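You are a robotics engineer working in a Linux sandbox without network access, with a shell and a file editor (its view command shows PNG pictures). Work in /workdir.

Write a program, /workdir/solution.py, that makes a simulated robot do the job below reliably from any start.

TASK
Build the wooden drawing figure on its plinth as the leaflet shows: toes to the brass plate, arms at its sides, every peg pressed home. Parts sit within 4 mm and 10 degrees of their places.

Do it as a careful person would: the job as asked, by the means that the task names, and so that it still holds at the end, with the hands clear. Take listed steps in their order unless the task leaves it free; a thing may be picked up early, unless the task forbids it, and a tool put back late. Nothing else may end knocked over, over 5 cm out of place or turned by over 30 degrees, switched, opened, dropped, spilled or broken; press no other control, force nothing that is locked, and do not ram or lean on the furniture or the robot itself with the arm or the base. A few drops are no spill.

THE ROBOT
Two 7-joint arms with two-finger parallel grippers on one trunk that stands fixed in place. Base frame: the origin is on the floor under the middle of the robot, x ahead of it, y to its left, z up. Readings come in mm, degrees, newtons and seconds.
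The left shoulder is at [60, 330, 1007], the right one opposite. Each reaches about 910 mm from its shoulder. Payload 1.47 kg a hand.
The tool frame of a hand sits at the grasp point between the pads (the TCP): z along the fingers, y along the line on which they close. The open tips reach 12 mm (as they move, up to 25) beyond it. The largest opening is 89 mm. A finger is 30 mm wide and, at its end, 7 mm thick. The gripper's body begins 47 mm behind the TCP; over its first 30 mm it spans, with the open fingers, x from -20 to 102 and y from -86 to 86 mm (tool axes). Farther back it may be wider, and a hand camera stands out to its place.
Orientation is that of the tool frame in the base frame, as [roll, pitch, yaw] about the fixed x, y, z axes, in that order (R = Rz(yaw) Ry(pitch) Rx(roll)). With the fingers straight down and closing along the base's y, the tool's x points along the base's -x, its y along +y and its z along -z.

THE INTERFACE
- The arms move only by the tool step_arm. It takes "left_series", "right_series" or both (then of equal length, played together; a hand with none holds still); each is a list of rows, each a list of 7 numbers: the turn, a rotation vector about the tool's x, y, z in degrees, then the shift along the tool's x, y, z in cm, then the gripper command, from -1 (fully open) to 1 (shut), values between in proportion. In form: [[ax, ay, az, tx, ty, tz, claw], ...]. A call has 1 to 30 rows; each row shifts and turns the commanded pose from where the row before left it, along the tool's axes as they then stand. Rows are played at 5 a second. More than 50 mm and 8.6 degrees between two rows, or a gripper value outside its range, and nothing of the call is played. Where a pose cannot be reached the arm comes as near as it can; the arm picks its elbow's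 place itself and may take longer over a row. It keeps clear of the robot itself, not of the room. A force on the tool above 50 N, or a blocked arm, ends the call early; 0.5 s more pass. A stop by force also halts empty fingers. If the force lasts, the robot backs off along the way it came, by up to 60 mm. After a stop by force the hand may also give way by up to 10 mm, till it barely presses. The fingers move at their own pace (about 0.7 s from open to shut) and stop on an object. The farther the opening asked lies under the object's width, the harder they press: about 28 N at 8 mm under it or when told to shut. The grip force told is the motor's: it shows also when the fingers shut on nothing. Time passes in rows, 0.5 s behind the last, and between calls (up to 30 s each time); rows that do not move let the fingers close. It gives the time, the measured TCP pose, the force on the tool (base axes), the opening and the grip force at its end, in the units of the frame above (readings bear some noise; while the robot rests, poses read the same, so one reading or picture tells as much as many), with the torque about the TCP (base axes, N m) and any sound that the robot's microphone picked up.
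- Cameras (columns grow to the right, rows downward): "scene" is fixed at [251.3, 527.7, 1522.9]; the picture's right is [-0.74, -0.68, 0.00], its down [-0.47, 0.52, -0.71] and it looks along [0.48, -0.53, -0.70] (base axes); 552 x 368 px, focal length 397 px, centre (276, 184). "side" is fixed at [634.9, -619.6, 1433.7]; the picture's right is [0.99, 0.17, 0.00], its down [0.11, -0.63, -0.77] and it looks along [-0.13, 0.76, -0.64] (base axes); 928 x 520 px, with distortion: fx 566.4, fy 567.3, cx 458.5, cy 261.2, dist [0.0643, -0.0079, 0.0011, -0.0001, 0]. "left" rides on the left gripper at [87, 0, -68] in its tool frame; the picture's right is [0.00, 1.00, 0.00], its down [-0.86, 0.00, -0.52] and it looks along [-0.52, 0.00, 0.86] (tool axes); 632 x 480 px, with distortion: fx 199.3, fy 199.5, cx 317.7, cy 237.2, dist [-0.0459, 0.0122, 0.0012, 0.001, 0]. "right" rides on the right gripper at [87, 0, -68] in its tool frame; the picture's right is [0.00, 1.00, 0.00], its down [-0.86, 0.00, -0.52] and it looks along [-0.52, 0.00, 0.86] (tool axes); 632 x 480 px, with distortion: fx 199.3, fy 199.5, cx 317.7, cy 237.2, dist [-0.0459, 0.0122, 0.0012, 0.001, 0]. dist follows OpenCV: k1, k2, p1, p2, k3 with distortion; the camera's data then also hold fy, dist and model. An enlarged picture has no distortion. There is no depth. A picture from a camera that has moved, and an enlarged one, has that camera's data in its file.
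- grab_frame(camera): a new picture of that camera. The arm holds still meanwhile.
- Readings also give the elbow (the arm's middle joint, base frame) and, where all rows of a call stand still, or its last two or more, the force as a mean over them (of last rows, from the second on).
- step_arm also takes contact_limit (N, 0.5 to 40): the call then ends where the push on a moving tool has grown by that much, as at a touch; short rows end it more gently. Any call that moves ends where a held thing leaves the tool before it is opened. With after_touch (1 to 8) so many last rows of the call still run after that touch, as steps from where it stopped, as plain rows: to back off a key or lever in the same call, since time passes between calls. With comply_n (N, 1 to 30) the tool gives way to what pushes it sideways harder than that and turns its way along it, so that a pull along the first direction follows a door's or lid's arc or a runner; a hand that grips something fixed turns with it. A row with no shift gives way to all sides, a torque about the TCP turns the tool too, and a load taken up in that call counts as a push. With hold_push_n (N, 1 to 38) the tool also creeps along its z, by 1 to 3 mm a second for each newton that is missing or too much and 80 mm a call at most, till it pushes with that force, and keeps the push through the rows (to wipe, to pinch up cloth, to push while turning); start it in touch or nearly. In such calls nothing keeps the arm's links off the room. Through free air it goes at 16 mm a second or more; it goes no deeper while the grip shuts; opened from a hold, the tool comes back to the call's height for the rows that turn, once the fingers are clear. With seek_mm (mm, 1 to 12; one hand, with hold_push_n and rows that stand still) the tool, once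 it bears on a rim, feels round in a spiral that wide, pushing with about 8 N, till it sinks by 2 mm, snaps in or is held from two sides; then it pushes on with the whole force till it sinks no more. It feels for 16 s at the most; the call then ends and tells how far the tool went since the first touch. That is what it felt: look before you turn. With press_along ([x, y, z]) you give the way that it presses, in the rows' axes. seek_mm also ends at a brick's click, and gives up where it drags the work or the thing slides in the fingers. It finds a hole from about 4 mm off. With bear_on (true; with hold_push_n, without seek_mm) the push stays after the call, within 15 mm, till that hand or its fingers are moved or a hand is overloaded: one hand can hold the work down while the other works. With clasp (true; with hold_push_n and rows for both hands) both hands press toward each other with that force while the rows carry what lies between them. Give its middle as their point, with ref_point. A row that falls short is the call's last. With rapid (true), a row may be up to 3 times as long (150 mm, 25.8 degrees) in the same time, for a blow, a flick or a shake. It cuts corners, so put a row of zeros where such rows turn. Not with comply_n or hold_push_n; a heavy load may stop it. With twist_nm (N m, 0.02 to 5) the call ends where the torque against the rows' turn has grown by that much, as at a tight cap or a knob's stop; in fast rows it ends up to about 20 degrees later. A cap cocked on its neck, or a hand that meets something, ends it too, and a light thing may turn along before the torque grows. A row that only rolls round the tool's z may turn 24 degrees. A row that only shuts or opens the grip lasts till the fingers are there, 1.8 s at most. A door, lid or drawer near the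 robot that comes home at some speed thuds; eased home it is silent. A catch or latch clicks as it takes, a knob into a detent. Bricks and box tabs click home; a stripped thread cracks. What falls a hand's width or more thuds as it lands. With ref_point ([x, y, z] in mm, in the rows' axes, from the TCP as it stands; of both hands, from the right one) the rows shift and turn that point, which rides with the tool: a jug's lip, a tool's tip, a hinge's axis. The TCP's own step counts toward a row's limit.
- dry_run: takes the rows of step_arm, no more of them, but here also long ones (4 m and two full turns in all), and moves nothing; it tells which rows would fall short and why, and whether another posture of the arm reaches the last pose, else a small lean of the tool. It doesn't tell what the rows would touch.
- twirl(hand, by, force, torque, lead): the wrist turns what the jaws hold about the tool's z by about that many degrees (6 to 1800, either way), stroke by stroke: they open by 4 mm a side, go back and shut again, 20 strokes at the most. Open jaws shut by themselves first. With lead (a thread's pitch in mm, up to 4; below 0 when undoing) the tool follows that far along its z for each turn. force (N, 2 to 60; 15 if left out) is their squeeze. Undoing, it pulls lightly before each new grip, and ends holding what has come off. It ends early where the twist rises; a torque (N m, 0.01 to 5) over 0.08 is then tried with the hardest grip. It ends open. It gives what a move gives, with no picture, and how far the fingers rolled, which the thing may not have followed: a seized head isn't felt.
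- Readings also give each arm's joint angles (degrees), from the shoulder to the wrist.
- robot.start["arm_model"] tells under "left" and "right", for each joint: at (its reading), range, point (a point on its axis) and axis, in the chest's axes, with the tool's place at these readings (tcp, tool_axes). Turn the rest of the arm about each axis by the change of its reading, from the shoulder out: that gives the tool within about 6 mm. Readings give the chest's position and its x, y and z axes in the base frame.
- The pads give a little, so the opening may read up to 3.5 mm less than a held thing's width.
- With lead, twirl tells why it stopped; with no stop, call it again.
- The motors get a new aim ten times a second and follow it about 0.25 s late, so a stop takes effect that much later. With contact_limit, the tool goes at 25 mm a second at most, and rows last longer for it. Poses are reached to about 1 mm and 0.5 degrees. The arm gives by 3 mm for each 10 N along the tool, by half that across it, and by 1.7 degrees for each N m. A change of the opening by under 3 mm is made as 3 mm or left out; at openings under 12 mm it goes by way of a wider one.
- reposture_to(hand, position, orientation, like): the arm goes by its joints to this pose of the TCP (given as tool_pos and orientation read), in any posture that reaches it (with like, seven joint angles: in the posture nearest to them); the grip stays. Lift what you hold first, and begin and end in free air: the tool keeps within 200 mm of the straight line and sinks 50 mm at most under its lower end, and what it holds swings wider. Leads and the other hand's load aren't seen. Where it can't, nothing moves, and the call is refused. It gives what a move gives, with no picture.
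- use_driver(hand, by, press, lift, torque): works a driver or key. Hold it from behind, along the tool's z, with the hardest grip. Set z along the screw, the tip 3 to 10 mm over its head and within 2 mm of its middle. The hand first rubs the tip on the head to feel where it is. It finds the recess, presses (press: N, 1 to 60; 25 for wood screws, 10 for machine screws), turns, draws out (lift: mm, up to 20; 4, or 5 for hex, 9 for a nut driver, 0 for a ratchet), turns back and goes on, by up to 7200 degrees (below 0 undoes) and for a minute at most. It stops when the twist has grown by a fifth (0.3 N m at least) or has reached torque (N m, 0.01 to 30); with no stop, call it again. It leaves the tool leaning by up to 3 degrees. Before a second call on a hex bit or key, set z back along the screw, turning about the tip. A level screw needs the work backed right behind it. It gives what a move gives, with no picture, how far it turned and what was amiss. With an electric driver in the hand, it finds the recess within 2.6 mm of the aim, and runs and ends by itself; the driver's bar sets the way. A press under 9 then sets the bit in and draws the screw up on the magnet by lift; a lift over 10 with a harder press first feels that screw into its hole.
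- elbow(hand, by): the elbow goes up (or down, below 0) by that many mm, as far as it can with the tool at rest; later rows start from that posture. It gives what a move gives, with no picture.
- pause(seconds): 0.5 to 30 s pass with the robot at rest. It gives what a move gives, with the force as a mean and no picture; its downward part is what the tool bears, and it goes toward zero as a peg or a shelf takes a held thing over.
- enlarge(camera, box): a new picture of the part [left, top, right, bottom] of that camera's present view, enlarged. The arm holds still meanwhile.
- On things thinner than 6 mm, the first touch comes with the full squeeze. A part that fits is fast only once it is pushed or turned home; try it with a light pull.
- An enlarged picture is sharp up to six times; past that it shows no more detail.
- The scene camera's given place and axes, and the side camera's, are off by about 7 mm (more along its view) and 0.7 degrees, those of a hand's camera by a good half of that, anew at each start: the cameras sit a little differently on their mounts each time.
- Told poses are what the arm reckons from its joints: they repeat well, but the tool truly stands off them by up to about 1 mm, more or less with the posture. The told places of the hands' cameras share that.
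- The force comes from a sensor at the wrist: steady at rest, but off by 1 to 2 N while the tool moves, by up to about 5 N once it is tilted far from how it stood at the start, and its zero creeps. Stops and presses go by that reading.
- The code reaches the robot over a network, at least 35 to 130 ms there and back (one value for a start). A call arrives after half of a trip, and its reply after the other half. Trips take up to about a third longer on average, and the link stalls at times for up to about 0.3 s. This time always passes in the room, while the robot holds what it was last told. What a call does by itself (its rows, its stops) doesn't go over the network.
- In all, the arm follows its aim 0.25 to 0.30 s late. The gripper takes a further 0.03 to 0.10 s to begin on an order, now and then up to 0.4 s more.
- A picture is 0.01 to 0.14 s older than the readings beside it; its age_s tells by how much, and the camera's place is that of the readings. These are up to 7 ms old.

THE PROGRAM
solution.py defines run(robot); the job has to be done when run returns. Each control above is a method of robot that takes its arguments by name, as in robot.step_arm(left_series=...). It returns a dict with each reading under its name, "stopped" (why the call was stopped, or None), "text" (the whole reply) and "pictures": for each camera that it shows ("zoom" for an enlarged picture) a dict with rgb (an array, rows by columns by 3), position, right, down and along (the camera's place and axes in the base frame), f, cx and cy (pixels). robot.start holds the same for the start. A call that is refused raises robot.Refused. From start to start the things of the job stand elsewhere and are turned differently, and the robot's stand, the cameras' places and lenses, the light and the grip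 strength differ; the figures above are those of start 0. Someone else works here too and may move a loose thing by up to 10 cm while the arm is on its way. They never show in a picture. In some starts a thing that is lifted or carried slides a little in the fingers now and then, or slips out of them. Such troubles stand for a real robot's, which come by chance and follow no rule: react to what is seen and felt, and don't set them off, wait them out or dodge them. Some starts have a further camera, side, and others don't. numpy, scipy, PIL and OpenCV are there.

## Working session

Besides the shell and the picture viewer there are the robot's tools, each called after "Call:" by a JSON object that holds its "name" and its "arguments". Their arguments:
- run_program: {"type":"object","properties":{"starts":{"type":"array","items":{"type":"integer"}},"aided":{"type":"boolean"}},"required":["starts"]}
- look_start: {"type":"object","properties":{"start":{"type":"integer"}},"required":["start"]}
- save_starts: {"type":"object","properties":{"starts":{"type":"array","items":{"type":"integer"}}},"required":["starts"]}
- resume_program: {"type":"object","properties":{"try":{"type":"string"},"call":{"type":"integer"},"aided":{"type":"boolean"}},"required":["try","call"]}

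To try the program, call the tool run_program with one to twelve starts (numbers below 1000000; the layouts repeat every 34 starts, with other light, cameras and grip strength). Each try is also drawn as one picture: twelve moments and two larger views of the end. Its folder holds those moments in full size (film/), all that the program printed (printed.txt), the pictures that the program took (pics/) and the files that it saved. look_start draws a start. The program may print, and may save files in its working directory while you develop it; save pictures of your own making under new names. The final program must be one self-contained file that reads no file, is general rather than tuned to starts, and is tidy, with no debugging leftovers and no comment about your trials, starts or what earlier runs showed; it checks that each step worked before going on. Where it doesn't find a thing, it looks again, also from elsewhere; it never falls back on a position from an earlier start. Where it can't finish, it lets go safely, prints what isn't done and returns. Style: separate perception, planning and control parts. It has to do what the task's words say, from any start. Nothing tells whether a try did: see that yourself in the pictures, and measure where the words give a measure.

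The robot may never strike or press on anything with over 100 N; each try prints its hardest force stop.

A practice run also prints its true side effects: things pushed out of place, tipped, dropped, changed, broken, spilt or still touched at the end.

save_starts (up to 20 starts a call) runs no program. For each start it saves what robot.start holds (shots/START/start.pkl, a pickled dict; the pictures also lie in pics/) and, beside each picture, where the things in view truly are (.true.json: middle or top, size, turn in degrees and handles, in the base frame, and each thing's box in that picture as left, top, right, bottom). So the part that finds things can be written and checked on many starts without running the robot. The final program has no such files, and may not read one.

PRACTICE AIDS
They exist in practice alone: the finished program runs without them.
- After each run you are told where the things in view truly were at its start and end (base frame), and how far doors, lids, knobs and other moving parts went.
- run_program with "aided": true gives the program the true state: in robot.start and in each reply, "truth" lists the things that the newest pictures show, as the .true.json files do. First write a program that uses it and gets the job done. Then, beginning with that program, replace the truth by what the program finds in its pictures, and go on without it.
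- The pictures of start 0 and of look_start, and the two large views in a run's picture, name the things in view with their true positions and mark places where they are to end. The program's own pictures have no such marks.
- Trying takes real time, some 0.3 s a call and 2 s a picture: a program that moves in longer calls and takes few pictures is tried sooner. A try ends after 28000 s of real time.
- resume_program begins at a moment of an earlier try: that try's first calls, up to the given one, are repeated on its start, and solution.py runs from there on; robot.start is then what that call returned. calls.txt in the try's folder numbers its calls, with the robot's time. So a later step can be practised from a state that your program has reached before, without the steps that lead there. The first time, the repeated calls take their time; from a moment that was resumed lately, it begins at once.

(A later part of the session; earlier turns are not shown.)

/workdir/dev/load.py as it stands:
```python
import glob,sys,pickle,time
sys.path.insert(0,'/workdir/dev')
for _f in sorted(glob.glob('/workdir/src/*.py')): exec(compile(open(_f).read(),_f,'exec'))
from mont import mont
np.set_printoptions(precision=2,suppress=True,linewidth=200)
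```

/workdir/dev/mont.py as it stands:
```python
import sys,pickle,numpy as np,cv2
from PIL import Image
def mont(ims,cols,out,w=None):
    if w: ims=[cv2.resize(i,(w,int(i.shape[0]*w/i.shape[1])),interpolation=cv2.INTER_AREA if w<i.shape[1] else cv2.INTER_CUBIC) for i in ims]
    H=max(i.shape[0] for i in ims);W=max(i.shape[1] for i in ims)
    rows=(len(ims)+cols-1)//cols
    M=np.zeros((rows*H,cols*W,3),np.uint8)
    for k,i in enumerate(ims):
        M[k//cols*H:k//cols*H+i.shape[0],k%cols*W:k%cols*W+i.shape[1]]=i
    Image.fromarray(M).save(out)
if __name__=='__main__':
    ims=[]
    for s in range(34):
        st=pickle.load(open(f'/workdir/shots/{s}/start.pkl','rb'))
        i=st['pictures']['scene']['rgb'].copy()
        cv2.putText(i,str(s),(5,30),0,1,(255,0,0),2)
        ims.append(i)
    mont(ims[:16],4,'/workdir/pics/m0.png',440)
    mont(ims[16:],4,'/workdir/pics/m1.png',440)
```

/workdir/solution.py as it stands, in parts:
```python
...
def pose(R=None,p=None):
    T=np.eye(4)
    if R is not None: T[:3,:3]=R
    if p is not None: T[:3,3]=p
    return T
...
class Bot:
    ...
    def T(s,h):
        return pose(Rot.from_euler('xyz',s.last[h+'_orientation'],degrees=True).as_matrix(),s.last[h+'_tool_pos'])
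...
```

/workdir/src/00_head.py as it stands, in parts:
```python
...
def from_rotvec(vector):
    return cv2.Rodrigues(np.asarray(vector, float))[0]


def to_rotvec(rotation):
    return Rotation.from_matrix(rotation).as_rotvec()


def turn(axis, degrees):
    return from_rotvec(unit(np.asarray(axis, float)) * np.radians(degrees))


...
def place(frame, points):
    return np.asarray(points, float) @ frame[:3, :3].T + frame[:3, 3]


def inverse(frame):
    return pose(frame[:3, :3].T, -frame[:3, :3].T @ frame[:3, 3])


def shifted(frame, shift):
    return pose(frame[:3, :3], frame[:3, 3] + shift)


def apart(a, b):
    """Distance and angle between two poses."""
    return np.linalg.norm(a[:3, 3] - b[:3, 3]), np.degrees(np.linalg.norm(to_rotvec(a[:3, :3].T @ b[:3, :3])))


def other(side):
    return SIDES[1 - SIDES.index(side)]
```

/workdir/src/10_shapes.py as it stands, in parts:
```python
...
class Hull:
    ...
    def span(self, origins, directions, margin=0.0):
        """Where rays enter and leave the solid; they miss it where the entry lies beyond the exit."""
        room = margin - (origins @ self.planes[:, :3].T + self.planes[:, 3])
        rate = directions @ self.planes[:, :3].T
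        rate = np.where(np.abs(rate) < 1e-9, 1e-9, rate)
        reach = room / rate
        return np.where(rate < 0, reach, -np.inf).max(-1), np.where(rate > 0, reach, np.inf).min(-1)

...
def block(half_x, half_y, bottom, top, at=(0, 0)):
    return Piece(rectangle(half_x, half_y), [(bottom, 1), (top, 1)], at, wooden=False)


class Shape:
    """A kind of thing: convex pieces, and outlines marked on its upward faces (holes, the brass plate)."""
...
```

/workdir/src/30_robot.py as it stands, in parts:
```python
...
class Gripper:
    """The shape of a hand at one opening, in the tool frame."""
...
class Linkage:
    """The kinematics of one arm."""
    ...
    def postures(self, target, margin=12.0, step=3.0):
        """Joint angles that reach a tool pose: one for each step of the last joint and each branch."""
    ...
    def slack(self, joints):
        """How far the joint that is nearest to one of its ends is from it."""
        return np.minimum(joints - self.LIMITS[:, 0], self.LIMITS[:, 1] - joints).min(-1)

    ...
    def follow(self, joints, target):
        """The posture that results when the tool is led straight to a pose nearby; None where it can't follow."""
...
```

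View /workdir/pics/t.png

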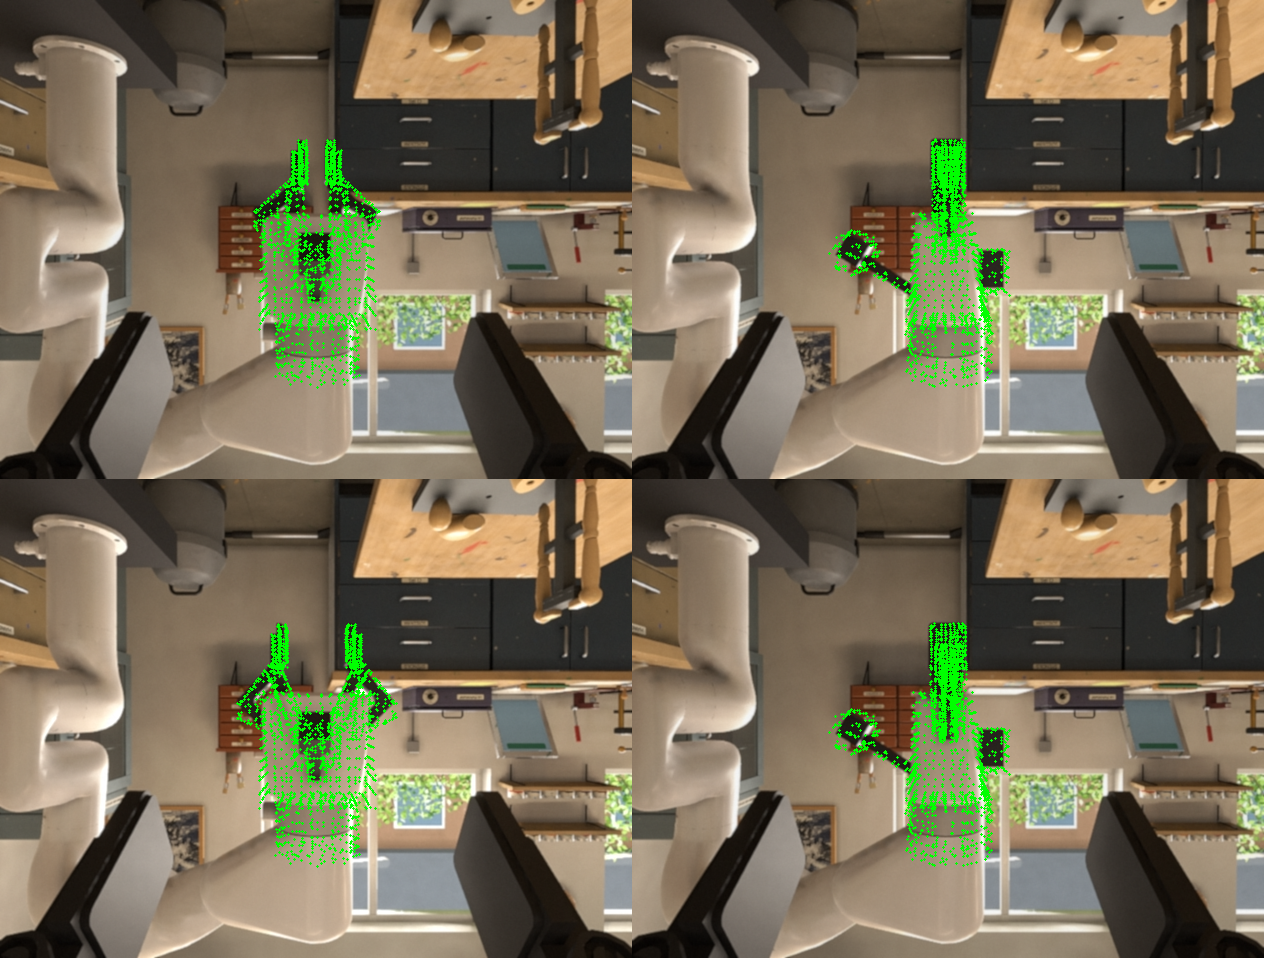

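```bash
cd /workdir/src; cat > 60_space.py <<'E'

# ======================================================================================================================
# PLANNING
# ======================================================================================================================

class Relief:
    """The height of all that stands on the table, seen from above in cells of 1 mm."""

    CORNER, SIZE, COARSE = np.array([200, -700]), (850, 1400), 5

    def __init__(self, things):
        self.heights = np.full(self.SIZE, TABLE, np.float32)
        self.heights[970 - self.CORNER[0]:] = 1010  # the furniture behind the table
        self._grown = {}
        for thing in things:
            for hull in thing.shape.hulls:
                self._add(hull, thing.pose)

    def _add(self, hull, frame):
        corners = place(frame, hull.corners)[:, :2] - self.CORNER
        low = np.clip(corners.min(0).astype(int) - 1, 0, self.SIZE)
        high = np.clip(corners.max(0).astype(int) + 3, 0, self.SIZE)
        cells = np.stack(np.meshgrid(*map(np.arange, low, high), indexing="ij"), -1) + self.CORNER
        origins = place(inverse(frame), np.dstack([cells, np.zeros(cells.shape[:2])]))
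        bottom, top = hull.span(origins, frame[2, :3], 0.2)
        window = self.heights[low[0]:high[0], low[1]:high[1]]
        np.maximum(window, np.where(top > bottom, top, 0), out=window, casting="unsafe")

    def headroom(self, points, margin):
        """How high each point is over all that lies within a margin beside it."""
        cell = 1 if margin < 10 else self.COARSE
        if margin not in self._grown:
            pooled = cv2.dilate(self.heights, np.ones((cell, cell), np.uint8))[::cell, ::cell]
            offsets = np.arange(-int(margin / cell), int(margin / cell) + 1) * cell
            self._grown[margin] = cv2.dilate(pooled, (np.hypot(*np.meshgrid(offsets, offsets)) <= margin).astype(np.uint8))
        heights = self._grown[margin]
        rows, columns = (np.clip((points[..., n] - self.CORNER[n]) / cell + 0.5, 0, heights.shape[n] - 1).astype(np.int32)
                         for n in (0, 1))
        return points[..., 2] - heights[rows, columns]


def awkwardness(side, joints):
    """A cost for postures: low for a high elbow and for joints that are far from their ends."""
    linkage = LINKAGES[side]
    elbow = linkage.links(joints)[4]
    return ((1300 - elbow[..., 2]) / 120 + (joints[..., 0] / 110) ** 2 + (joints[..., 2] / 90) ** 2
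            + 0.4 * (joints[..., 4] / 90) ** 2 + (np.maximum(0, 40 - linkage.slack(joints)) / 14) ** 2
            + (np.maximum(0, 58 - joints[..., 3]) / 12) ** 2 + (np.maximum(0, joints[..., 5] - 110) / 12) ** 2)


class Space:
    """Where one arm is free to be, given the things on the table, the other arm and what the hand carries."""

    BERTH = 22  # kept around the hand on its way through the air
    POST = np.array([30.0, 0.0])

    def __init__(self, side, relief, other_joints=None, opening=FULL_OPENING, load=None):
        self.side, self.linkage, self.relief = side, LINKAGES[side], relief
        self.other_balls = None if other_joints is None else LINKAGES[other(side)].balls(other_joints)
        self.hand = np.concatenate([Gripper.at(opening).coarse] + ([] if load is None else [load]))

    def arm_clear(self, joints):
        """Whether the links keep off the room, the other arm and each other."""
        balls, radii = self.linkage.balls(joints), Linkage.RADII
        links, sizes = balls[..., 3:10, :], radii[3:10]
        clear = ((self.relief.headroom(links, 60) > sizes + 8) & (self.relief.headroom(links, 85) > sizes / 2)).all(-1)
        clear &= (np.linalg.norm(balls[..., 2:, :2] - self.POST, axis=-1) > radii[2:] + 70).all(-1)
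        clear &= (gaps(balls[..., 8:, :], radii[8:], balls[..., :4, :], radii[:4]) > 0).all((-1, -2))
        clear &= (gaps(balls[..., 11:, :], radii[11:], balls[..., 4:7, :], radii[4:7]) > 0).all((-1, -2))
        if self.other_balls is not None:
            clear &= (gaps(balls, radii, self.other_balls, radii) > 25).all((-1, -2))
        return clear

    def rise_needed(self, tool):
        """How far the hand has to go up from a pose to be in free air."""
        return max(0.0, self.BERTH + 3 - self.relief.headroom(place(tool, self.hand), self.BERTH + 5).min())

    def clear(self, joints):
        *_, tool, _, _, tcp = self.linkage.links(joints)
        points = tcp[..., None, :] + self.hand @ np.swapaxes(tool, -1, -2)
        return self.arm_clear(joints) & (self.relief.headroom(points, self.BERTH).min(-1) > self.BERTH - 5)

    def posture(self, target, near=None, rise=0.0):
        """The best posture for a tool pose, as it stands a given height over the pose, and its cost."""
        joints = self.linkage.postures(target)
        joints = joints[self.arm_clear(joints)]
        costs = awkwardness(self.side, joints)
        if near is not None:
            costs = costs + (((joints - near) / [90, 90, 90, 120, 150, 150, 200]) ** 2).sum(-1)
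        for n in np.argsort(costs)[:6:2]:
            above = self.linkage.follow(joints[n], shifted(target, rise * Z)) if rise else joints[n]
            if above is not None and self.arm_clear(above) and np.abs(above - joints[n]).max() < 30 + rise / 3:
                return above, costs[n]
        return None, np.inf

    def passable(self, a, b):
        count = int(np.abs((b - a) * [1, 1, 1, 1, 0.6, 0.6, 0.3]).max() / 1.5) + 2
        return self.clear(np.linspace(a, b, count + 1)[1:-1]).all()

    def route(self, start, goal, random):
        """Postures to pass through on straight lines in joint space; None where no way is found."""
        if self.passable(start, goal):
            return [goal]
        trees = [[start]], [[goal]]
        for attempt in range(600):
            grown, far = trees[attempt % 2], trees[1 - attempt % 2]
            branch = grown[random.integers(len(grown)) if attempt > 40 else 0]
            if attempt % 4 < 2:
                shift = random.normal(0, 50, 3) + (-40, 0, 90)
                node = self.linkage.follow(branch[-1], shifted(self.linkage.tool(branch[-1]), shift))
            else:
                node = branch[-1] + (far[0][0] - branch[-1]) * random.uniform(0, 0.6) + random.normal(0, 15, 7)
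            if node is None or self.linkage.slack(node) < 8 or not self.clear(node) or not self.passable(branch[-1], node):
                continue
            grown.append(branch + [node])
            for twig in (far[0], far[-1]):
                if self.passable(node, twig[-1]):
                    path = grown[-1] + twig[::-1]
                    return self._straightened(path[::-1] if attempt % 2 else path)
        return None

    def _straightened(self, path):
        result, here = [], 0
        while here < len(path) - 1:
            here = next(n for n in range(len(path) - 1, here, -1) if n == here + 1 or self.passable(path[here], path[n]))
            result.append(path[here])
        return result


def gaps(a, a_radii, b, b_radii):
    return np.linalg.norm(a[..., :, None, :] - b[..., None, :, :], axis=-1) - a_radii[:, None] - b_radii

E
cat > 80_hand.py <<'E'

# ======================================================================================================================
# CONTROL
# ======================================================================================================================

class Setback(Exception):
    """A step did not go as planned; the job looks again and tries anew."""


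class Link:
    """The calls to the robot, with the newest readings and a count of the snaps heard."""

    def __init__(self, robot):
        self.robot = robot
        self.readings = dict(robot.start)
        self.snaps = 0

    def call(self, name, **arguments):
        reply = getattr(self.robot, name)(**arguments)
        self.readings.update(reply)
        self.snaps += sum(line.count("snap") for line in reply["text"].splitlines() if line.startswith("heard"))
        return reply


class Hand:
    """One arm with its gripper. Rows are relative, so the pose last commanded is kept here."""

    def __init__(self, link, side):
        self.link, self.side, self.linkage = link, side, LINKAGES[side]
        self.aim = self.tool
        self.claw = 1 - 2 * min(self.opening / FULL_OPENING, 1)
        self.held = None  # the thing in the fingers
        self.hold = None  # its pose in the tool frame

    def _reading(self, name):
        return np.array(self.link.readings[f"{self.side}_{name}"], float)

    @property
    def tool(self):
        roll, pitch, yaw = self._reading("orientation")
        return pose(turn(Z, yaw) @ turn(Y, pitch) @ turn(X, roll), self._reading("tool_pos"))

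    @property
    def joints(self):
        return self._reading("joint angles")

    @property
    def opening(self):
        return float(self._reading("opening"))

    @property
    def force(self):
        return self._reading("ft_force")

    def _play(self, rows, **options):
        rows = [[float(value) for value in (*row, self.claw)] for row in rows]
        return self.link.call("step_arm", **{f"{self.side}_series": rows}, **options)["stopped"]

    def rest(self, rows=1):
        self._play([np.zeros(6)] * rows)

    def grip(self, opening):
        self.claw = float(np.clip(1 - 2 * opening / FULL_OPENING, -1, 1))
        self.rest()

    def glide(self, target, step=25.0, **options):
        """Moves the aim on a straight line, by at most so many mm a row. Gives the reason if the arm was stopped."""
        start = self.aim
        spin, shift = to_rotvec(start[:3, :3].T @ target[:3, :3]), target[:3, 3] - start[:3, 3]
        count = int(max(np.linalg.norm(shift) / step, np.degrees(np.linalg.norm(spin)) / 4)) + 1
        rows = [np.r_[np.degrees(spin), (start[:3, :3] @ from_rotvec(spin * n / count)).T @ shift / 10] / count
                for n in range(count)] + [np.zeros(6)]
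        for first in range(0, len(rows), 30):
            stopped = self._play(rows[first:first + 30], **options)
            if stopped:
                self.rest(2)
                self.aim = self.tool
                return stopped
        self.aim = target
        return None

    def move(self, target, step=25.0, **options):
        """Goes straight to a pose through free air, and checks that it got there."""
        stopped = self.glide(target, step, **options)
        distance, angle = apart(self.tool, target)
        if stopped or distance > 3 or angle > 2:
            self.aim = self.tool
            raise Setback(f"the {self.side} hand was held up: {stopped or 'out of reach'}")

    def swing(self, joints):
        """Goes to a posture on a straight line in joint space, in stages short enough to stay on that line."""
        start = self.joints
        count = int(np.abs((joints - start) / [60, 50, 70, 60, 110, 70, 200]).max()) + 1
        for stage in np.linspace(start, joints, count + 1)[1:]:
            target = self.linkage.tool(stage)
            r = target[:3, :3]
            pitch = np.arctan2(-r[2, 0], np.hypot(r[0, 0], r[1, 0]))
            angles = np.degrees([np.arctan2(r[2, 1], r[2, 2]), pitch, np.arctan2(r[1, 0], r[0, 0])])
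            try:
                stopped = self.link.call("reposture_to", hand=self.side, position=target[:3, 3].tolist(),
                                         orientation=angles.tolist(), like=stage.tolist())["stopped"]
            except self.link.robot.Refused as refusal:
                raise Setback(f"the {self.side} arm refused a posture: {refusal}") from None
            self.aim = target
            if stopped or apart(self.tool, target)[0] > 5:
                self.rest(2)
                self.aim = self.tool
                raise Setback(f"the {self.side} arm was held up: {stopped}")

E
cd /workdir; cat > dev/x1.py <<'E'
import pickle,time
@dataclass
class Th:
    shape:object
    pose:object
def toolR(yaw,tilt=0): return turn(Z,yaw)@np.diag([1.,-1,-1])@turn(Y,tilt)
def run(robot):
    link=Link(robot);H={s:Hand(link,s) for s in SIDES};rng=np.random.default_rng(0)
    relief=Relief([Th(Shape('a',[block(300,500,0,180)],spacing=50),pose(None,[720,0,TABLE])),Th(Shape('a',[block(100,300,0,270)],spacing=50),pose(None,[880,200,TABLE]))])
    out=[]
    def goto(s,T):
        h=H[s];sp=Space(s,relief,H[other(s)].joints,h.opening);q,c=sp.posture(T,h.joints)
        if q is None: print('no posture',s,T[:3,3]);return False
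        r=sp.route(h.joints,q,rng)
        if r is None: print('no route');return False
        for x in r:
            try: h.swing(x)
            except Setback as e: print(e,np.round(h.joints),np.round(x));return False
        return True
    def shot(s,box):
        r=link.call('enlarge',camera=s,box=box);d=dict(r['pictures']['zoom']);d.update(cam=s,truth=r.get('truth'),box=box,tools={a:H[a].tool for a in SIDES},openings={a:H[a].opening for a in SIDES},joints={a:H[a].joints for a in SIDES})
        d['rgb']=cv2.imencode('.png',d['rgb'])[1];out.append(d)
    for s,sg in(('left',1),('right',-1)):
        goto(s,pose(toolR(0,20),[350,sg*380,1100]))
    for s,sg in(('left',1),('right',-1)):
        for x,y,tilt in((420,370,44),(420,110,44),(690,110,6),(690,370,6)):
            R=toolR(0,tilt);T=pose(R,np.array([x,sg*y,1065.])-R@EYE)
            if goto(s,T):
                H[s].rest()
                for box in([2,42,318,282],[316,42,632,282]): shot(s,box)
        goto(s,pose(toolR(0,20),[350,sg*380,1100]))
    pickle.dump(out,open('survey.pkl','wb'))
E
cat src/*.py dev/x1.py > solution.py
```

```text
(no output)
```

Call:
{"name": "run_program", "arguments": {"starts": [0], "aided": true}}

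```text
start 0: the program ran to its end; ended at 50 s after 42 calls; force stops 0; side effects: none; picture: runs/020_start0/film.png
truly, at the start (base frame, mm): figure plinth middle [665.0, 15.0, 749.0], turned -86.0 degrees; wooden pelvis middle [628.0, -139.0, 770.0], turned -90.0 degrees; wooden arm middle [694.0, -149.0, 840.0], turned 90.0 degrees; wooden arm middle [695.0, -208.0, 840.0], turned -90.0 degrees; wooden foot middle [556.0, 220.0, 764.0], turned -90.0 degrees; wooden shin middle [518.0, 261.0, 749.0], turned 146.0 degrees; wooden thigh middle [670.0, 220.0, 786.0], turned -90.0 degrees; wooden foot middle [553.0, 82.0, 749.0], turned 21.0 degrees; wooden shin middle [670.0, 140.0, 785.0], turned -90.0 degrees; wooden thigh middle [679.0, 283.0, 752.0], turned 53.0 degrees; waist ball middle [601.0, -33.0, 751.0], turned 106.0 degrees; wooden chest piece middle [629.0, -224.0, 784.0], turned -90.0 degrees; wooden neck middle [571.0, -179.0, 760.0], turned -90.0 degrees; wooden head middle [571.0, -234.0, 771.0], turned -90.0 degrees; trunk board middle [629.0, -179.0, 821.0], turned -90.0 degrees
truly, at the end (base frame, mm): figure plinth middle [665.0, 15.0, 749.0], turned -86.0 degrees; wooden pelvis middle [628.0, -139.0, 770.0], turned -90.0 degrees; wooden arm middle [694.0, -149.0, 840.0], turned 90.0 degrees; wooden arm middle [695.0, -208.0, 840.0], turned -90.0 degrees; wooden foot middle [556.0, 220.0, 764.0], turned -90.0 degrees; wooden shin middle [518.0, 261.0, 749.0], turned 146.0 degrees; wooden thigh middle [670.0, 220.0, 786.0], turned -90.0 degrees; wooden foot middle [553.0, 82.0, 749.0], turned 21.0 degrees; wooden shin middle [670.0, 140.0, 785.0], turned -90.0 degrees; wooden thigh middle [679.0, 283.0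, 752.0], turned 53.0 degrees; waist ball middle [601.0, -33.0, 751.0], turned 106.0 degrees; wooden chest piece middle [629.0, -224.0, 784.0], turned -90.0 degrees; wooden neck middle [571.0, -179.0, 760.0], turned -90.0 degrees; wooden head middle [571.0, -234.0, 771.0], turned -90.0 degrees
```

```bash
cd /workdir; d=$(ls -d runs/*_start0 | tail -1); awk '{printf "%s:%s%s ",$1,$2,substr($4,1,1)}' $d/calls.txt; df -h . | tail -1; du -sh $d; python3 -c "
exec(open('dev/load.py').read())
D=pickle.load(open('$d/survey.pkl','rb'))
print([(d['f'],d['cx'],d['cy']) for d in D[:2]])
mont([cv2.imdecode(d['rgb'],1) for d in D],4,'pics/t.png',474)"
```

```text
1:4.1r 2:7.6r 3:9.8r 4:11.8r 5:12.7s 6:12.8e 7:13.0e 8:15.3r 9:16.2s 10:16.3e 11:16.6e 12:18.1r 13:19.6r 14:20.5s 15:20.6e 16:20.8e 17:23.1r 18:24.8s 19:24.9e 20:25.0e 21:26.7r 22:28.2r 23:30.4r 24:32.5r 25:33.3s 26:33.4e 27:33.7e 28:36.1r 29:37.0s 30:37.1e 31:37.2e 32:38.8r 33:40.3r 34:41.2s 35:41.3e 36:41.5e 37:43.8r 38:45.5s 39:45.6e 40:45.7e 41:47.3r 42:49.5r /dev/vda        252G  2.1G   80G   3% /
19M	runs/020_start0
[(380.3, 628.8, 391.2), (381.8, 7.5, 391.2)]
```

View /workdir/pics/t.png

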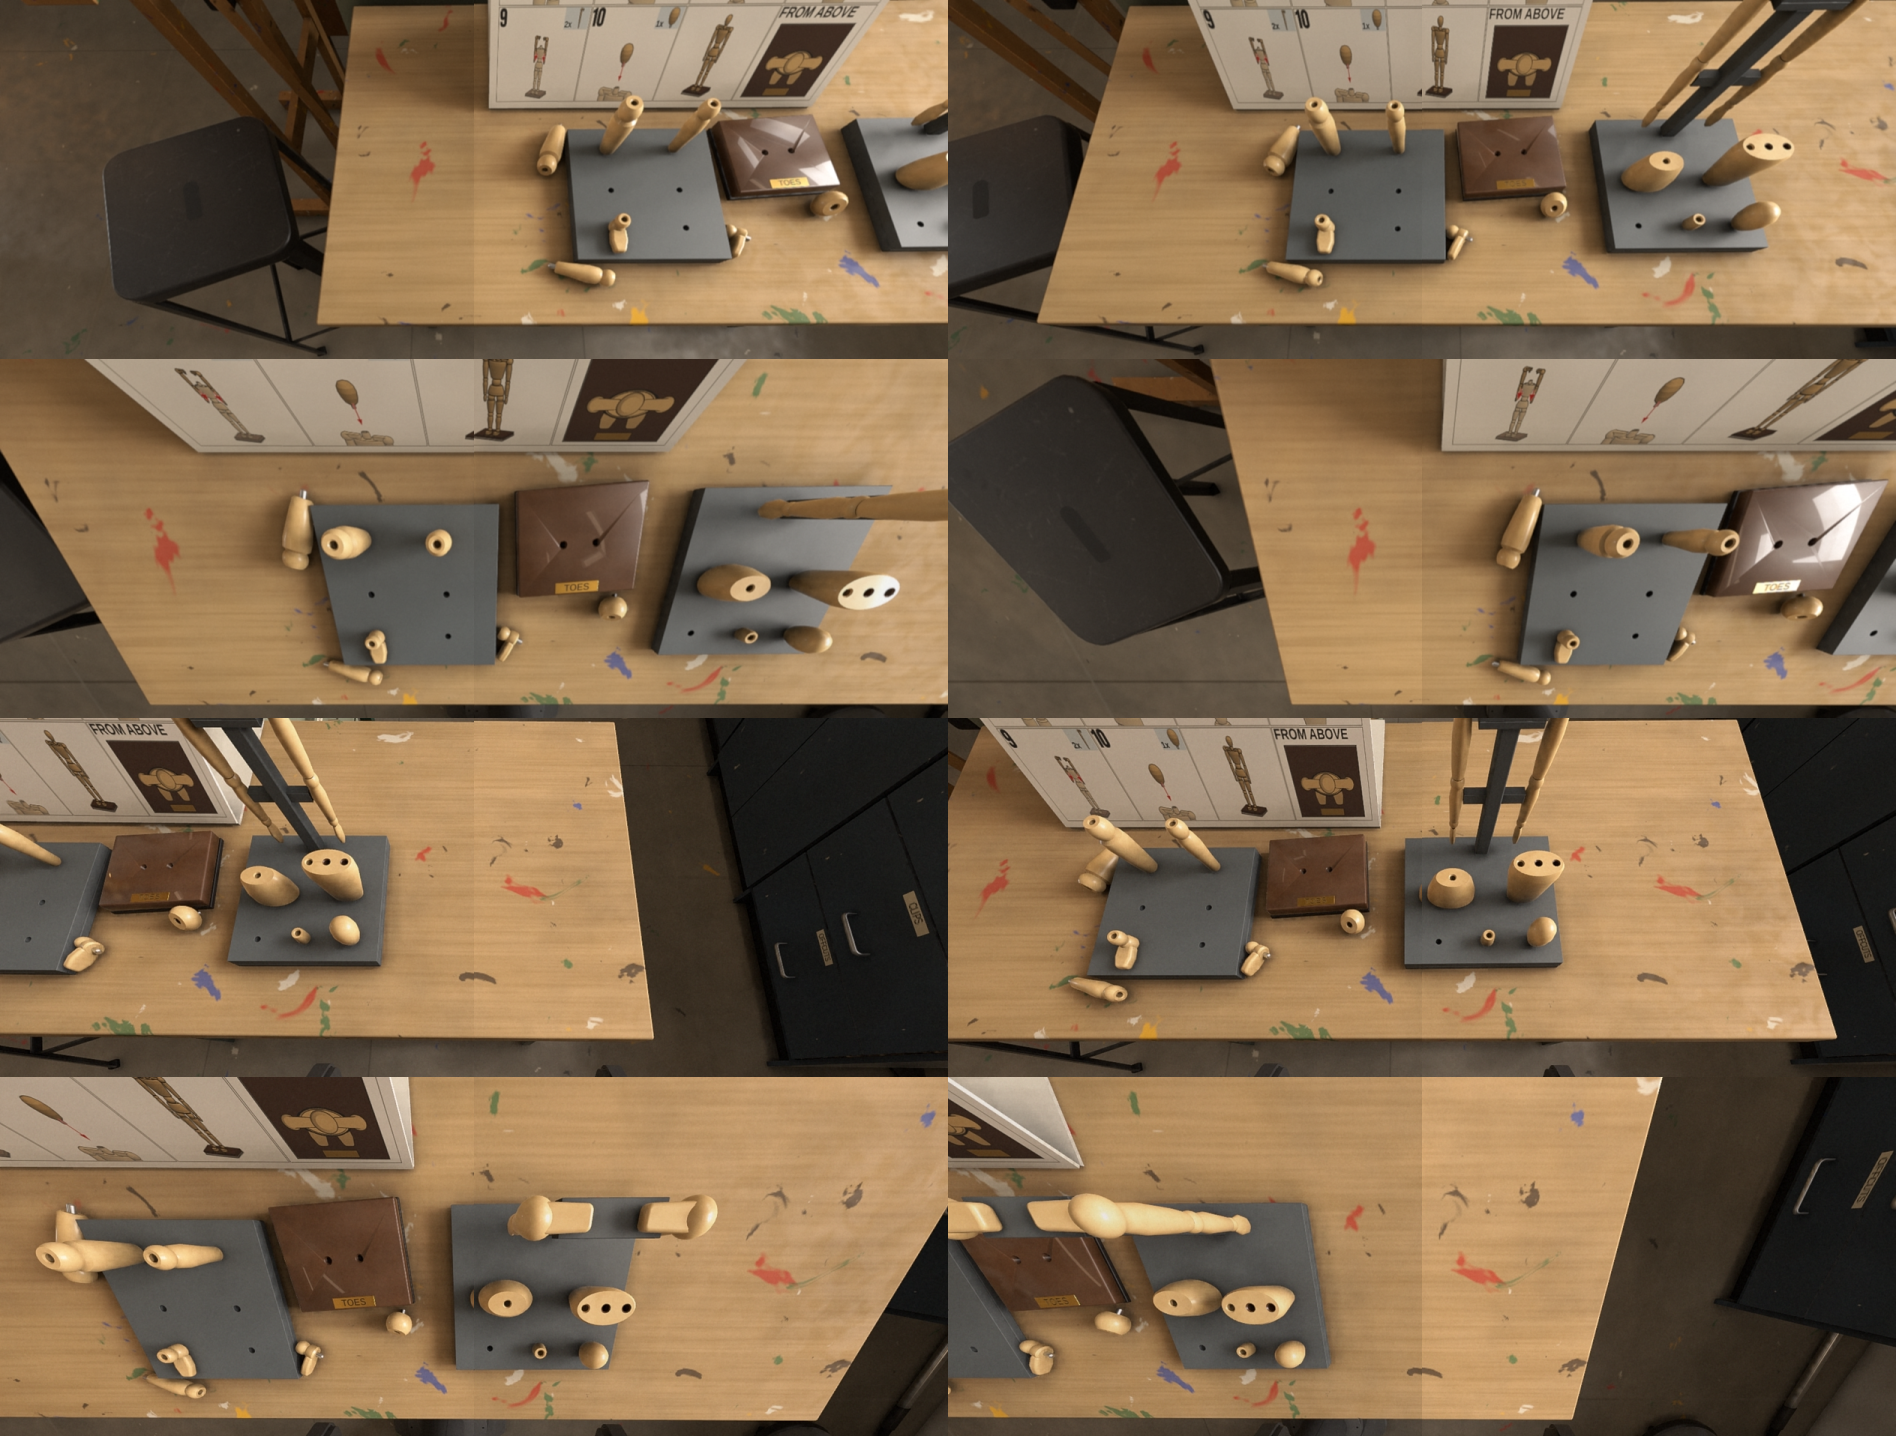

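```bash
cd /workdir; ls; wc -l src/* dev/*.py; cat src/00_head.py src/10_shapes.py src/20_kit.py
```

```text
dev
pics
runs
shots
solution.py
src
start0
   94 src/00_head.py
  116 src/10_shapes.py
   59 src/20_kit.py
  164 src/30_robot.py
  132 src/60_space.py
  109 src/80_hand.py
   69 dev/base.py
   41 dev/ctl0.py
   14 dev/e1.py
   10 dev/e10.py
   29 dev/e11.py
   18 dev/e2.py
   44 dev/e3.py
   45 dev/e4.py
   37 dev/e5.py
   48 dev/e6.py
   28 dev/e7.py
   54 dev/e8.py
   79 dev/e9.py
   49 dev/fitc.py
   91 dev/kin.py
   16 dev/kin0.py
  160 dev/lib.py
    5 dev/load.py
   19 dev/mont.py
   17 dev/rect.py
   13 dev/summ.py
   16 dev/truth.py
   32 dev/x1.py
 1608 total
"""Builds the wooden drawing figure on its plinth.

The file has four parts:
  models      shapes of the kit, of the grippers and of the arms
  perception  finds and measures things by matching their outlines in the hand cameras' pictures
  planning    chooses grips, arm postures, viewpoints and free paths
  control     moves the arms, presses the pegs home and runs the job step by step

Lengths are in mm, angles in degrees, forces in N. A pose is a 4 x 4 matrix in the base frame.
"""
import functools
import itertools
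from dataclasses import dataclass, field

import cv2
import numpy as np
from scipy.spatial import ConvexHull
from scipy.spatial.transform import Rotation

X, Y, Z = np.eye(3)
SIDES = ("left", "right")
TABLE = 740.0


def unit(v):
    return v / (np.linalg.norm(v, axis=-1, keepdims=True) + 1e-12)


def pose(rotation=None, position=None):
    result = np.eye(4)
    if rotation is not None:
        result[:3, :3] = rotation
    if position is not None:
        result[:3, 3] = position
    return result


def from_rotvec(vector):
    return cv2.Rodrigues(np.asarray(vector, float))[0]


def to_rotvec(rotation):
    return Rotation.from_matrix(rotation).as_rotvec()


def turn(axis, degrees):
    return from_rotvec(unit(np.asarray(axis, float)) * np.radians(degrees))


def turn_onto(a, b):
    """The smallest rotation that takes direction a to direction b."""
    axis = np.cross(a, b)
    if np.linalg.norm(axis) < 1e-9:
        axis = np.cross(a, X if abs(a[0]) < 0.9 else Y)
    return turn(axis, angle_between(a, b))


def angle_between(a, b):
    return np.degrees(np.arccos(np.clip(np.sum(unit(a) * unit(b), axis=-1), -1, 1)))


def bearing(degrees, elevation=0.0):
    a, e = np.radians(degrees), np.radians(elevation)
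    return np.array([np.cos(a) * np.cos(e), np.sin(a) * np.cos(e), np.sin(e)])


def heading(frame):
    return np.degrees(np.arctan2(frame[1, 0], frame[0, 0]))


def lean(frame):
    return angle_between(frame[:3, 2], Z)


def place(frame, points):
    return np.asarray(points, float) @ frame[:3, :3].T + frame[:3, 3]


def inverse(frame):
    return pose(frame[:3, :3].T, -frame[:3, :3].T @ frame[:3, 3])


def shifted(frame, shift):
    return pose(frame[:3, :3], frame[:3, 3] + shift)


def apart(a, b):
    """Distance and angle between two poses."""
    return np.linalg.norm(a[:3, 3] - b[:3, 3]), np.degrees(np.linalg.norm(to_rotvec(a[:3, :3].T @ b[:3, :3])))


def other(side):
    return SIDES[1 - SIDES.index(side)]


# ======================================================================================================================
# MODELS
# ======================================================================================================================

class Hull:
    """A convex solid, for lines of sight and for collisions."""

    def __init__(self, corners):
        corners = np.asarray(corners, float)
        hull = ConvexHull(corners)
        self.corners = corners[hull.vertices]
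        self.triangles = corners[hull.simplices]
        self.planes = hull.equations[np.unique(np.round(hull.equations, 4), axis=0, return_index=True)[1]]
        self.middle = (corners.min(0) + corners.max(0)) / 2
        self.radius = np.linalg.norm(corners - self.middle, axis=1).max()

    @classmethod
    def box(cls, xs, ys, zs):
        return cls(list(itertools.product(xs, ys, zs)))

    def span(self, origins, directions, margin=0.0):
        """Where rays enter and leave the solid; they miss it where the entry lies beyond the exit."""
        room = margin - (origins @ self.planes[:, :3].T + self.planes[:, 3])
        rate = directions @ self.planes[:, :3].T
        rate = np.where(np.abs(rate) < 1e-9, 1e-9, rate)
        reach = room / rate
        return np.where(rate < 0, reach, -np.inf).max(-1), np.where(rate > 0, reach, np.inf).min(-1)

    def depth(self, points):
        """How far points lie inside the solid; negative outside."""
        return -(points @ self.planes[:, :3].T + self.planes[:, 3]).max(-1)

    def skin(self, spacing):
        """Points that cover the surface."""
        points = [self.corners]
        for a, b, c in self.triangles:
            count = int(max(np.linalg.norm(b - a), np.linalg.norm(c - a), np.linalg.norm(c - b)) / spacing * 2) + 1
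            u, v = np.nonzero(np.add.outer(np.arange(count + 1), np.arange(count + 1)) <= count)
            points.append(a + np.outer(u / count, b - a) + np.outer(v / count, c - a))
        points = np.concatenate(points)
        return points[np.sort(np.unique(np.round(points / spacing), axis=0, return_index=True)[1])]


def oval(a=1.0, b=1.0, count=32):
    angles = np.arange(count) * 2 * np.pi / count
    return np.stack([a * np.cos(angles), b * np.sin(angles)], 1)


def rectangle(half_x, half_y):
    return np.array([[half_x, -half_y], [half_x, half_y], [-half_x, half_y], [-half_x, -half_y]], float)


class Piece:
    """A convex piece of a thing: one outline, scaled at each of several levels (z, scale)."""

    def __init__(self, outline, levels, at=(0, 0), ends=(True, True), wooden=True):
        self.rings = np.array([np.c_[outline * scale + at, np.full(len(outline), z)] for z, scale in levels])
        self.ends = ends
        self.wooden = wooden
        self.hull = Hull(self.rings[:, ::2 if len(outline) > 16 else 1].reshape(-1, 3))

    def edges(self):
        """Each edge as its two ends and the normals of the two faces that meet there."""
        here, after = self.rings, np.roll(self.rings, -1, axis=1)
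        faces = unit(np.cross(after[:-1] - here[:-1] + after[1:] - here[1:], here[1:] - here[:-1]))
        flat = np.zeros_like(faces[:1]) + Z
        bands = np.concatenate([-flat, faces, flat])
        level = np.stack([here, after, bands[:-1], bands[1:]], 2)[0 if self.ends[0] else 1:None if self.ends[1] else -1]
        upright = np.stack([here[:-1], here[1:], np.roll(faces, 1, axis=1), faces], 2)
        return np.concatenate([level.reshape(-1, 4, 3), upright.reshape(-1, 4, 3)])


def turned(levels, at=(0, 0), ends=(True, True), wooden=True):
    return Piece(oval(), levels, at, ends, wooden)


def block(half_x, half_y, bottom, top, at=(0, 0)):
    return Piece(rectangle(half_x, half_y), [(bottom, 1), (top, 1)], at, wooden=False)


class Shape:
    """A kind of thing: convex pieces, and outlines marked on its upward faces (holes, the brass plate)."""

    def __init__(self, name, pieces, marks=(), spacing=1.2, symmetry=1):
        self.name = name
        self.pieces = pieces
        self.hulls = [piece.hull for piece in pieces]
        self.symmetry = symmetry  # the number of like positions about its z; 0 for a round thing
        self.corners = np.concatenate([hull.corners for hull in self.hulls])
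        self.middle = (self.corners.min(0) + self.corners.max(0)) / 2
        self.radius = np.linalg.norm(self.corners - self.middle, axis=1).max()
        self.height = self.corners[:, 2].max()
        edges = [piece.edges() for piece in pieces]
        for outline, at, z in marks:
            ring = np.c_[outline + at, np.full(len(outline), z)]
            up = np.zeros_like(ring) + Z
            edges.append(np.stack([ring, np.roll(ring, -1, axis=0), up, up], 1))
        self._sample(np.concatenate(edges), spacing)

    def _sample(self, edges, spacing):
        lengths = np.linalg.norm(edges[:, 1] - edges[:, 0], axis=1)
        counts = np.ceil(lengths / spacing).astype(int)
        index = np.repeat(np.arange(len(edges)), counts)
        share = np.concatenate([(np.arange(count) + 0.5) / count for count in counts])[:, None]
        start, end, self.face_a, self.face_b = edges[index].transpose(1, 0, 2)
        self.points = start + share * (end - start)
        self.tangents = unit(end - start)
        self.lengths = (lengths / counts)[index]
        self.marked = (self.face_a == self.face_b).all(1) & (self.face_a[:, 2] == 1)
        self.creased = (angle_between(self.face_a, self.face_b) > 40) | self.marked

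    def skin(self):
        return np.concatenate([hull.skin(2.5) for hull in self.hulls])


PEG = 8.0


def peg(at=(0, 0)):
    return turned([(-PEG, 2.0), (1.2 - PEG, 3.0), (0, 3.0)], at, (True, False), wooden=False)


def hole(z, at=(0, 0), radius=3.3):
    return oval(radius, radius, 16), at, z


def sphere(radius, middle, bottom=None, top=None):
    limits = [np.arcsin((z - middle) / radius) if z is not None else end for z, end in ((bottom, -1.45), (top, 1.45))]
    return [(middle + radius * np.sin(a), radius * np.cos(a)) for a in np.linspace(*limits, 9)]


TOES = np.array([(6, 4.5), (9, 14), (7.5, 27), (4, 30.5), (-4, 30.5), (-7.5, 27), (-9, 14), (-6, 4.5)]) * [-1, -1]
FOOT = Shape("foot", [
    turned([(0, 6.8), (2, 8.5), (8, 8.0), (11, 6.2)], ends=(True, False)),
    turned([(11, 6.2), (14, 7.6), (16.5, 8.0), (19, 7.5), (22, 5.8)], ends=(False, True)),
    Piece(TOES, [(0, 1), (8.5, 1)]), peg()], [hole(22)])
SHIN = Shape("shin", [
    turned([(0, 5.5), (2, 6.7), (36, 9.8), (47, 9.2), (50, 7.2)], ends=(True, False)),
    turned([(50, 7.2), (53, 8.6), (57, 9.0), (61, 8.0), (64, 5.5)], ends=(False, True)), peg()],
    [hole(64)], symmetry=0)
THIGH = Shape("thigh", [
    turned([(0, 7.0), (2, 8.5), (40, 12.8), (50, 12.0), (53, 9.0)], ends=(True, False)),
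    turned([(53, 9.0), (56, 10.5), (60, 10.5), (64, 9.0), (66, 7.0)], ends=(False, True)), peg()],
    [hole(66)], symmetry=0)
PELVIS = Shape("pelvis", [
    Piece(oval(27.7, 17.6), [(0, 0.83), (3, 1), (15, 0.98), (31, 0.78), (34, 0.67)]), peg((16, 0)), peg((-16, 0))],
    [hole(34)], symmetry=2)
WAIST = Shape("waist ball", [turned(sphere(14, 10, 0, 20)), peg()], [hole(20)], symmetry=0)
CHEST = Shape("chest", [Piece(oval(27.5, 16.5), [(0, 0.58), (3, 0.68), (44, 1), (51, 0.96), (54, 0.88)])],
              [hole(54), hole(54, (18, 0)), hole(54, (-18, 0))], symmetry=2)
NECK = Shape("neck", [turned([(0, 6.0), (2, 7.4), (4, 7.4), (15, 6.1)]), peg()], [hole(15)], symmetry=0)
HEAD = Shape("head", [turned([(0, 6), (5, 10), (15, 13.3), (22, 14), (28, 13), (33, 9.5), (36, 5), (37.3, 0.5)]), peg()],
             symmetry=0)
ARM = Shape("arm", [
    turned(sphere(9.5, 2), (20, 0)),
    Piece(rectangle(11, 6.5), [(0, 1), (8, 1)], (4.5, 0)),
    turned([(-58, 6), (-20, 8.3), (-6, 7)], (20, 0), (False, False)),
    turned([(-108, 4.5), (-72, 7), (-58, 6)], (20, 0), (False, False)),
    Piece(oval(3.5, 7), [(-136, 0.4), (-122, 1), (-108, 0.6)], (20, 0), (True, False)), peg()])

BOARD_TOP = 17.0
PLINTH_TOP = 18.0
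LEG_PLACES = [(FOOT, 40, -49), (FOOT, -40, -49), (SHIN, -40, 0), (SHIN, 40, 55), (THIGH, -40, 55), (THIGH, 40, 0)]
TRUNK_PLACES = [(WAIST, -55, -58), (NECK, 0, -58), (HEAD, 55, -58), (PELVIS, -40, 0), (CHEST, 45, 0)]
RACK_TOP = 163.0
PLINTH = Shape("plinth", [block(61, 51, 0, 5), block(60, 50, 5, PLINTH_TOP)],
               [hole(PLINTH_TOP, (16, 0)), hole(PLINTH_TOP, (-16, 0)), (rectangle(22, 5.5), (0, -43), PLINTH_TOP)], 2.5)
LEG_BOARD = Shape("leg board", [block(85, 85, 0, BOARD_TOP)], [hole(BOARD_TOP, at) for _, *at in LEG_PLACES], 4)
TRUNK_BOARD = Shape("trunk board", [
    block(85, 85, 0, BOARD_TOP), block(7, 7, BOARD_TOP, RACK_TOP - 10, (0, 66)),
    block(29, 10, RACK_TOP - 10, RACK_TOP, (0, 66)), block(29, 6, 80, 88, (0, 66))],
    [hole(BOARD_TOP, at) for shape, *at in TRUNK_PLACES if shape is not PELVIS], 4)
```

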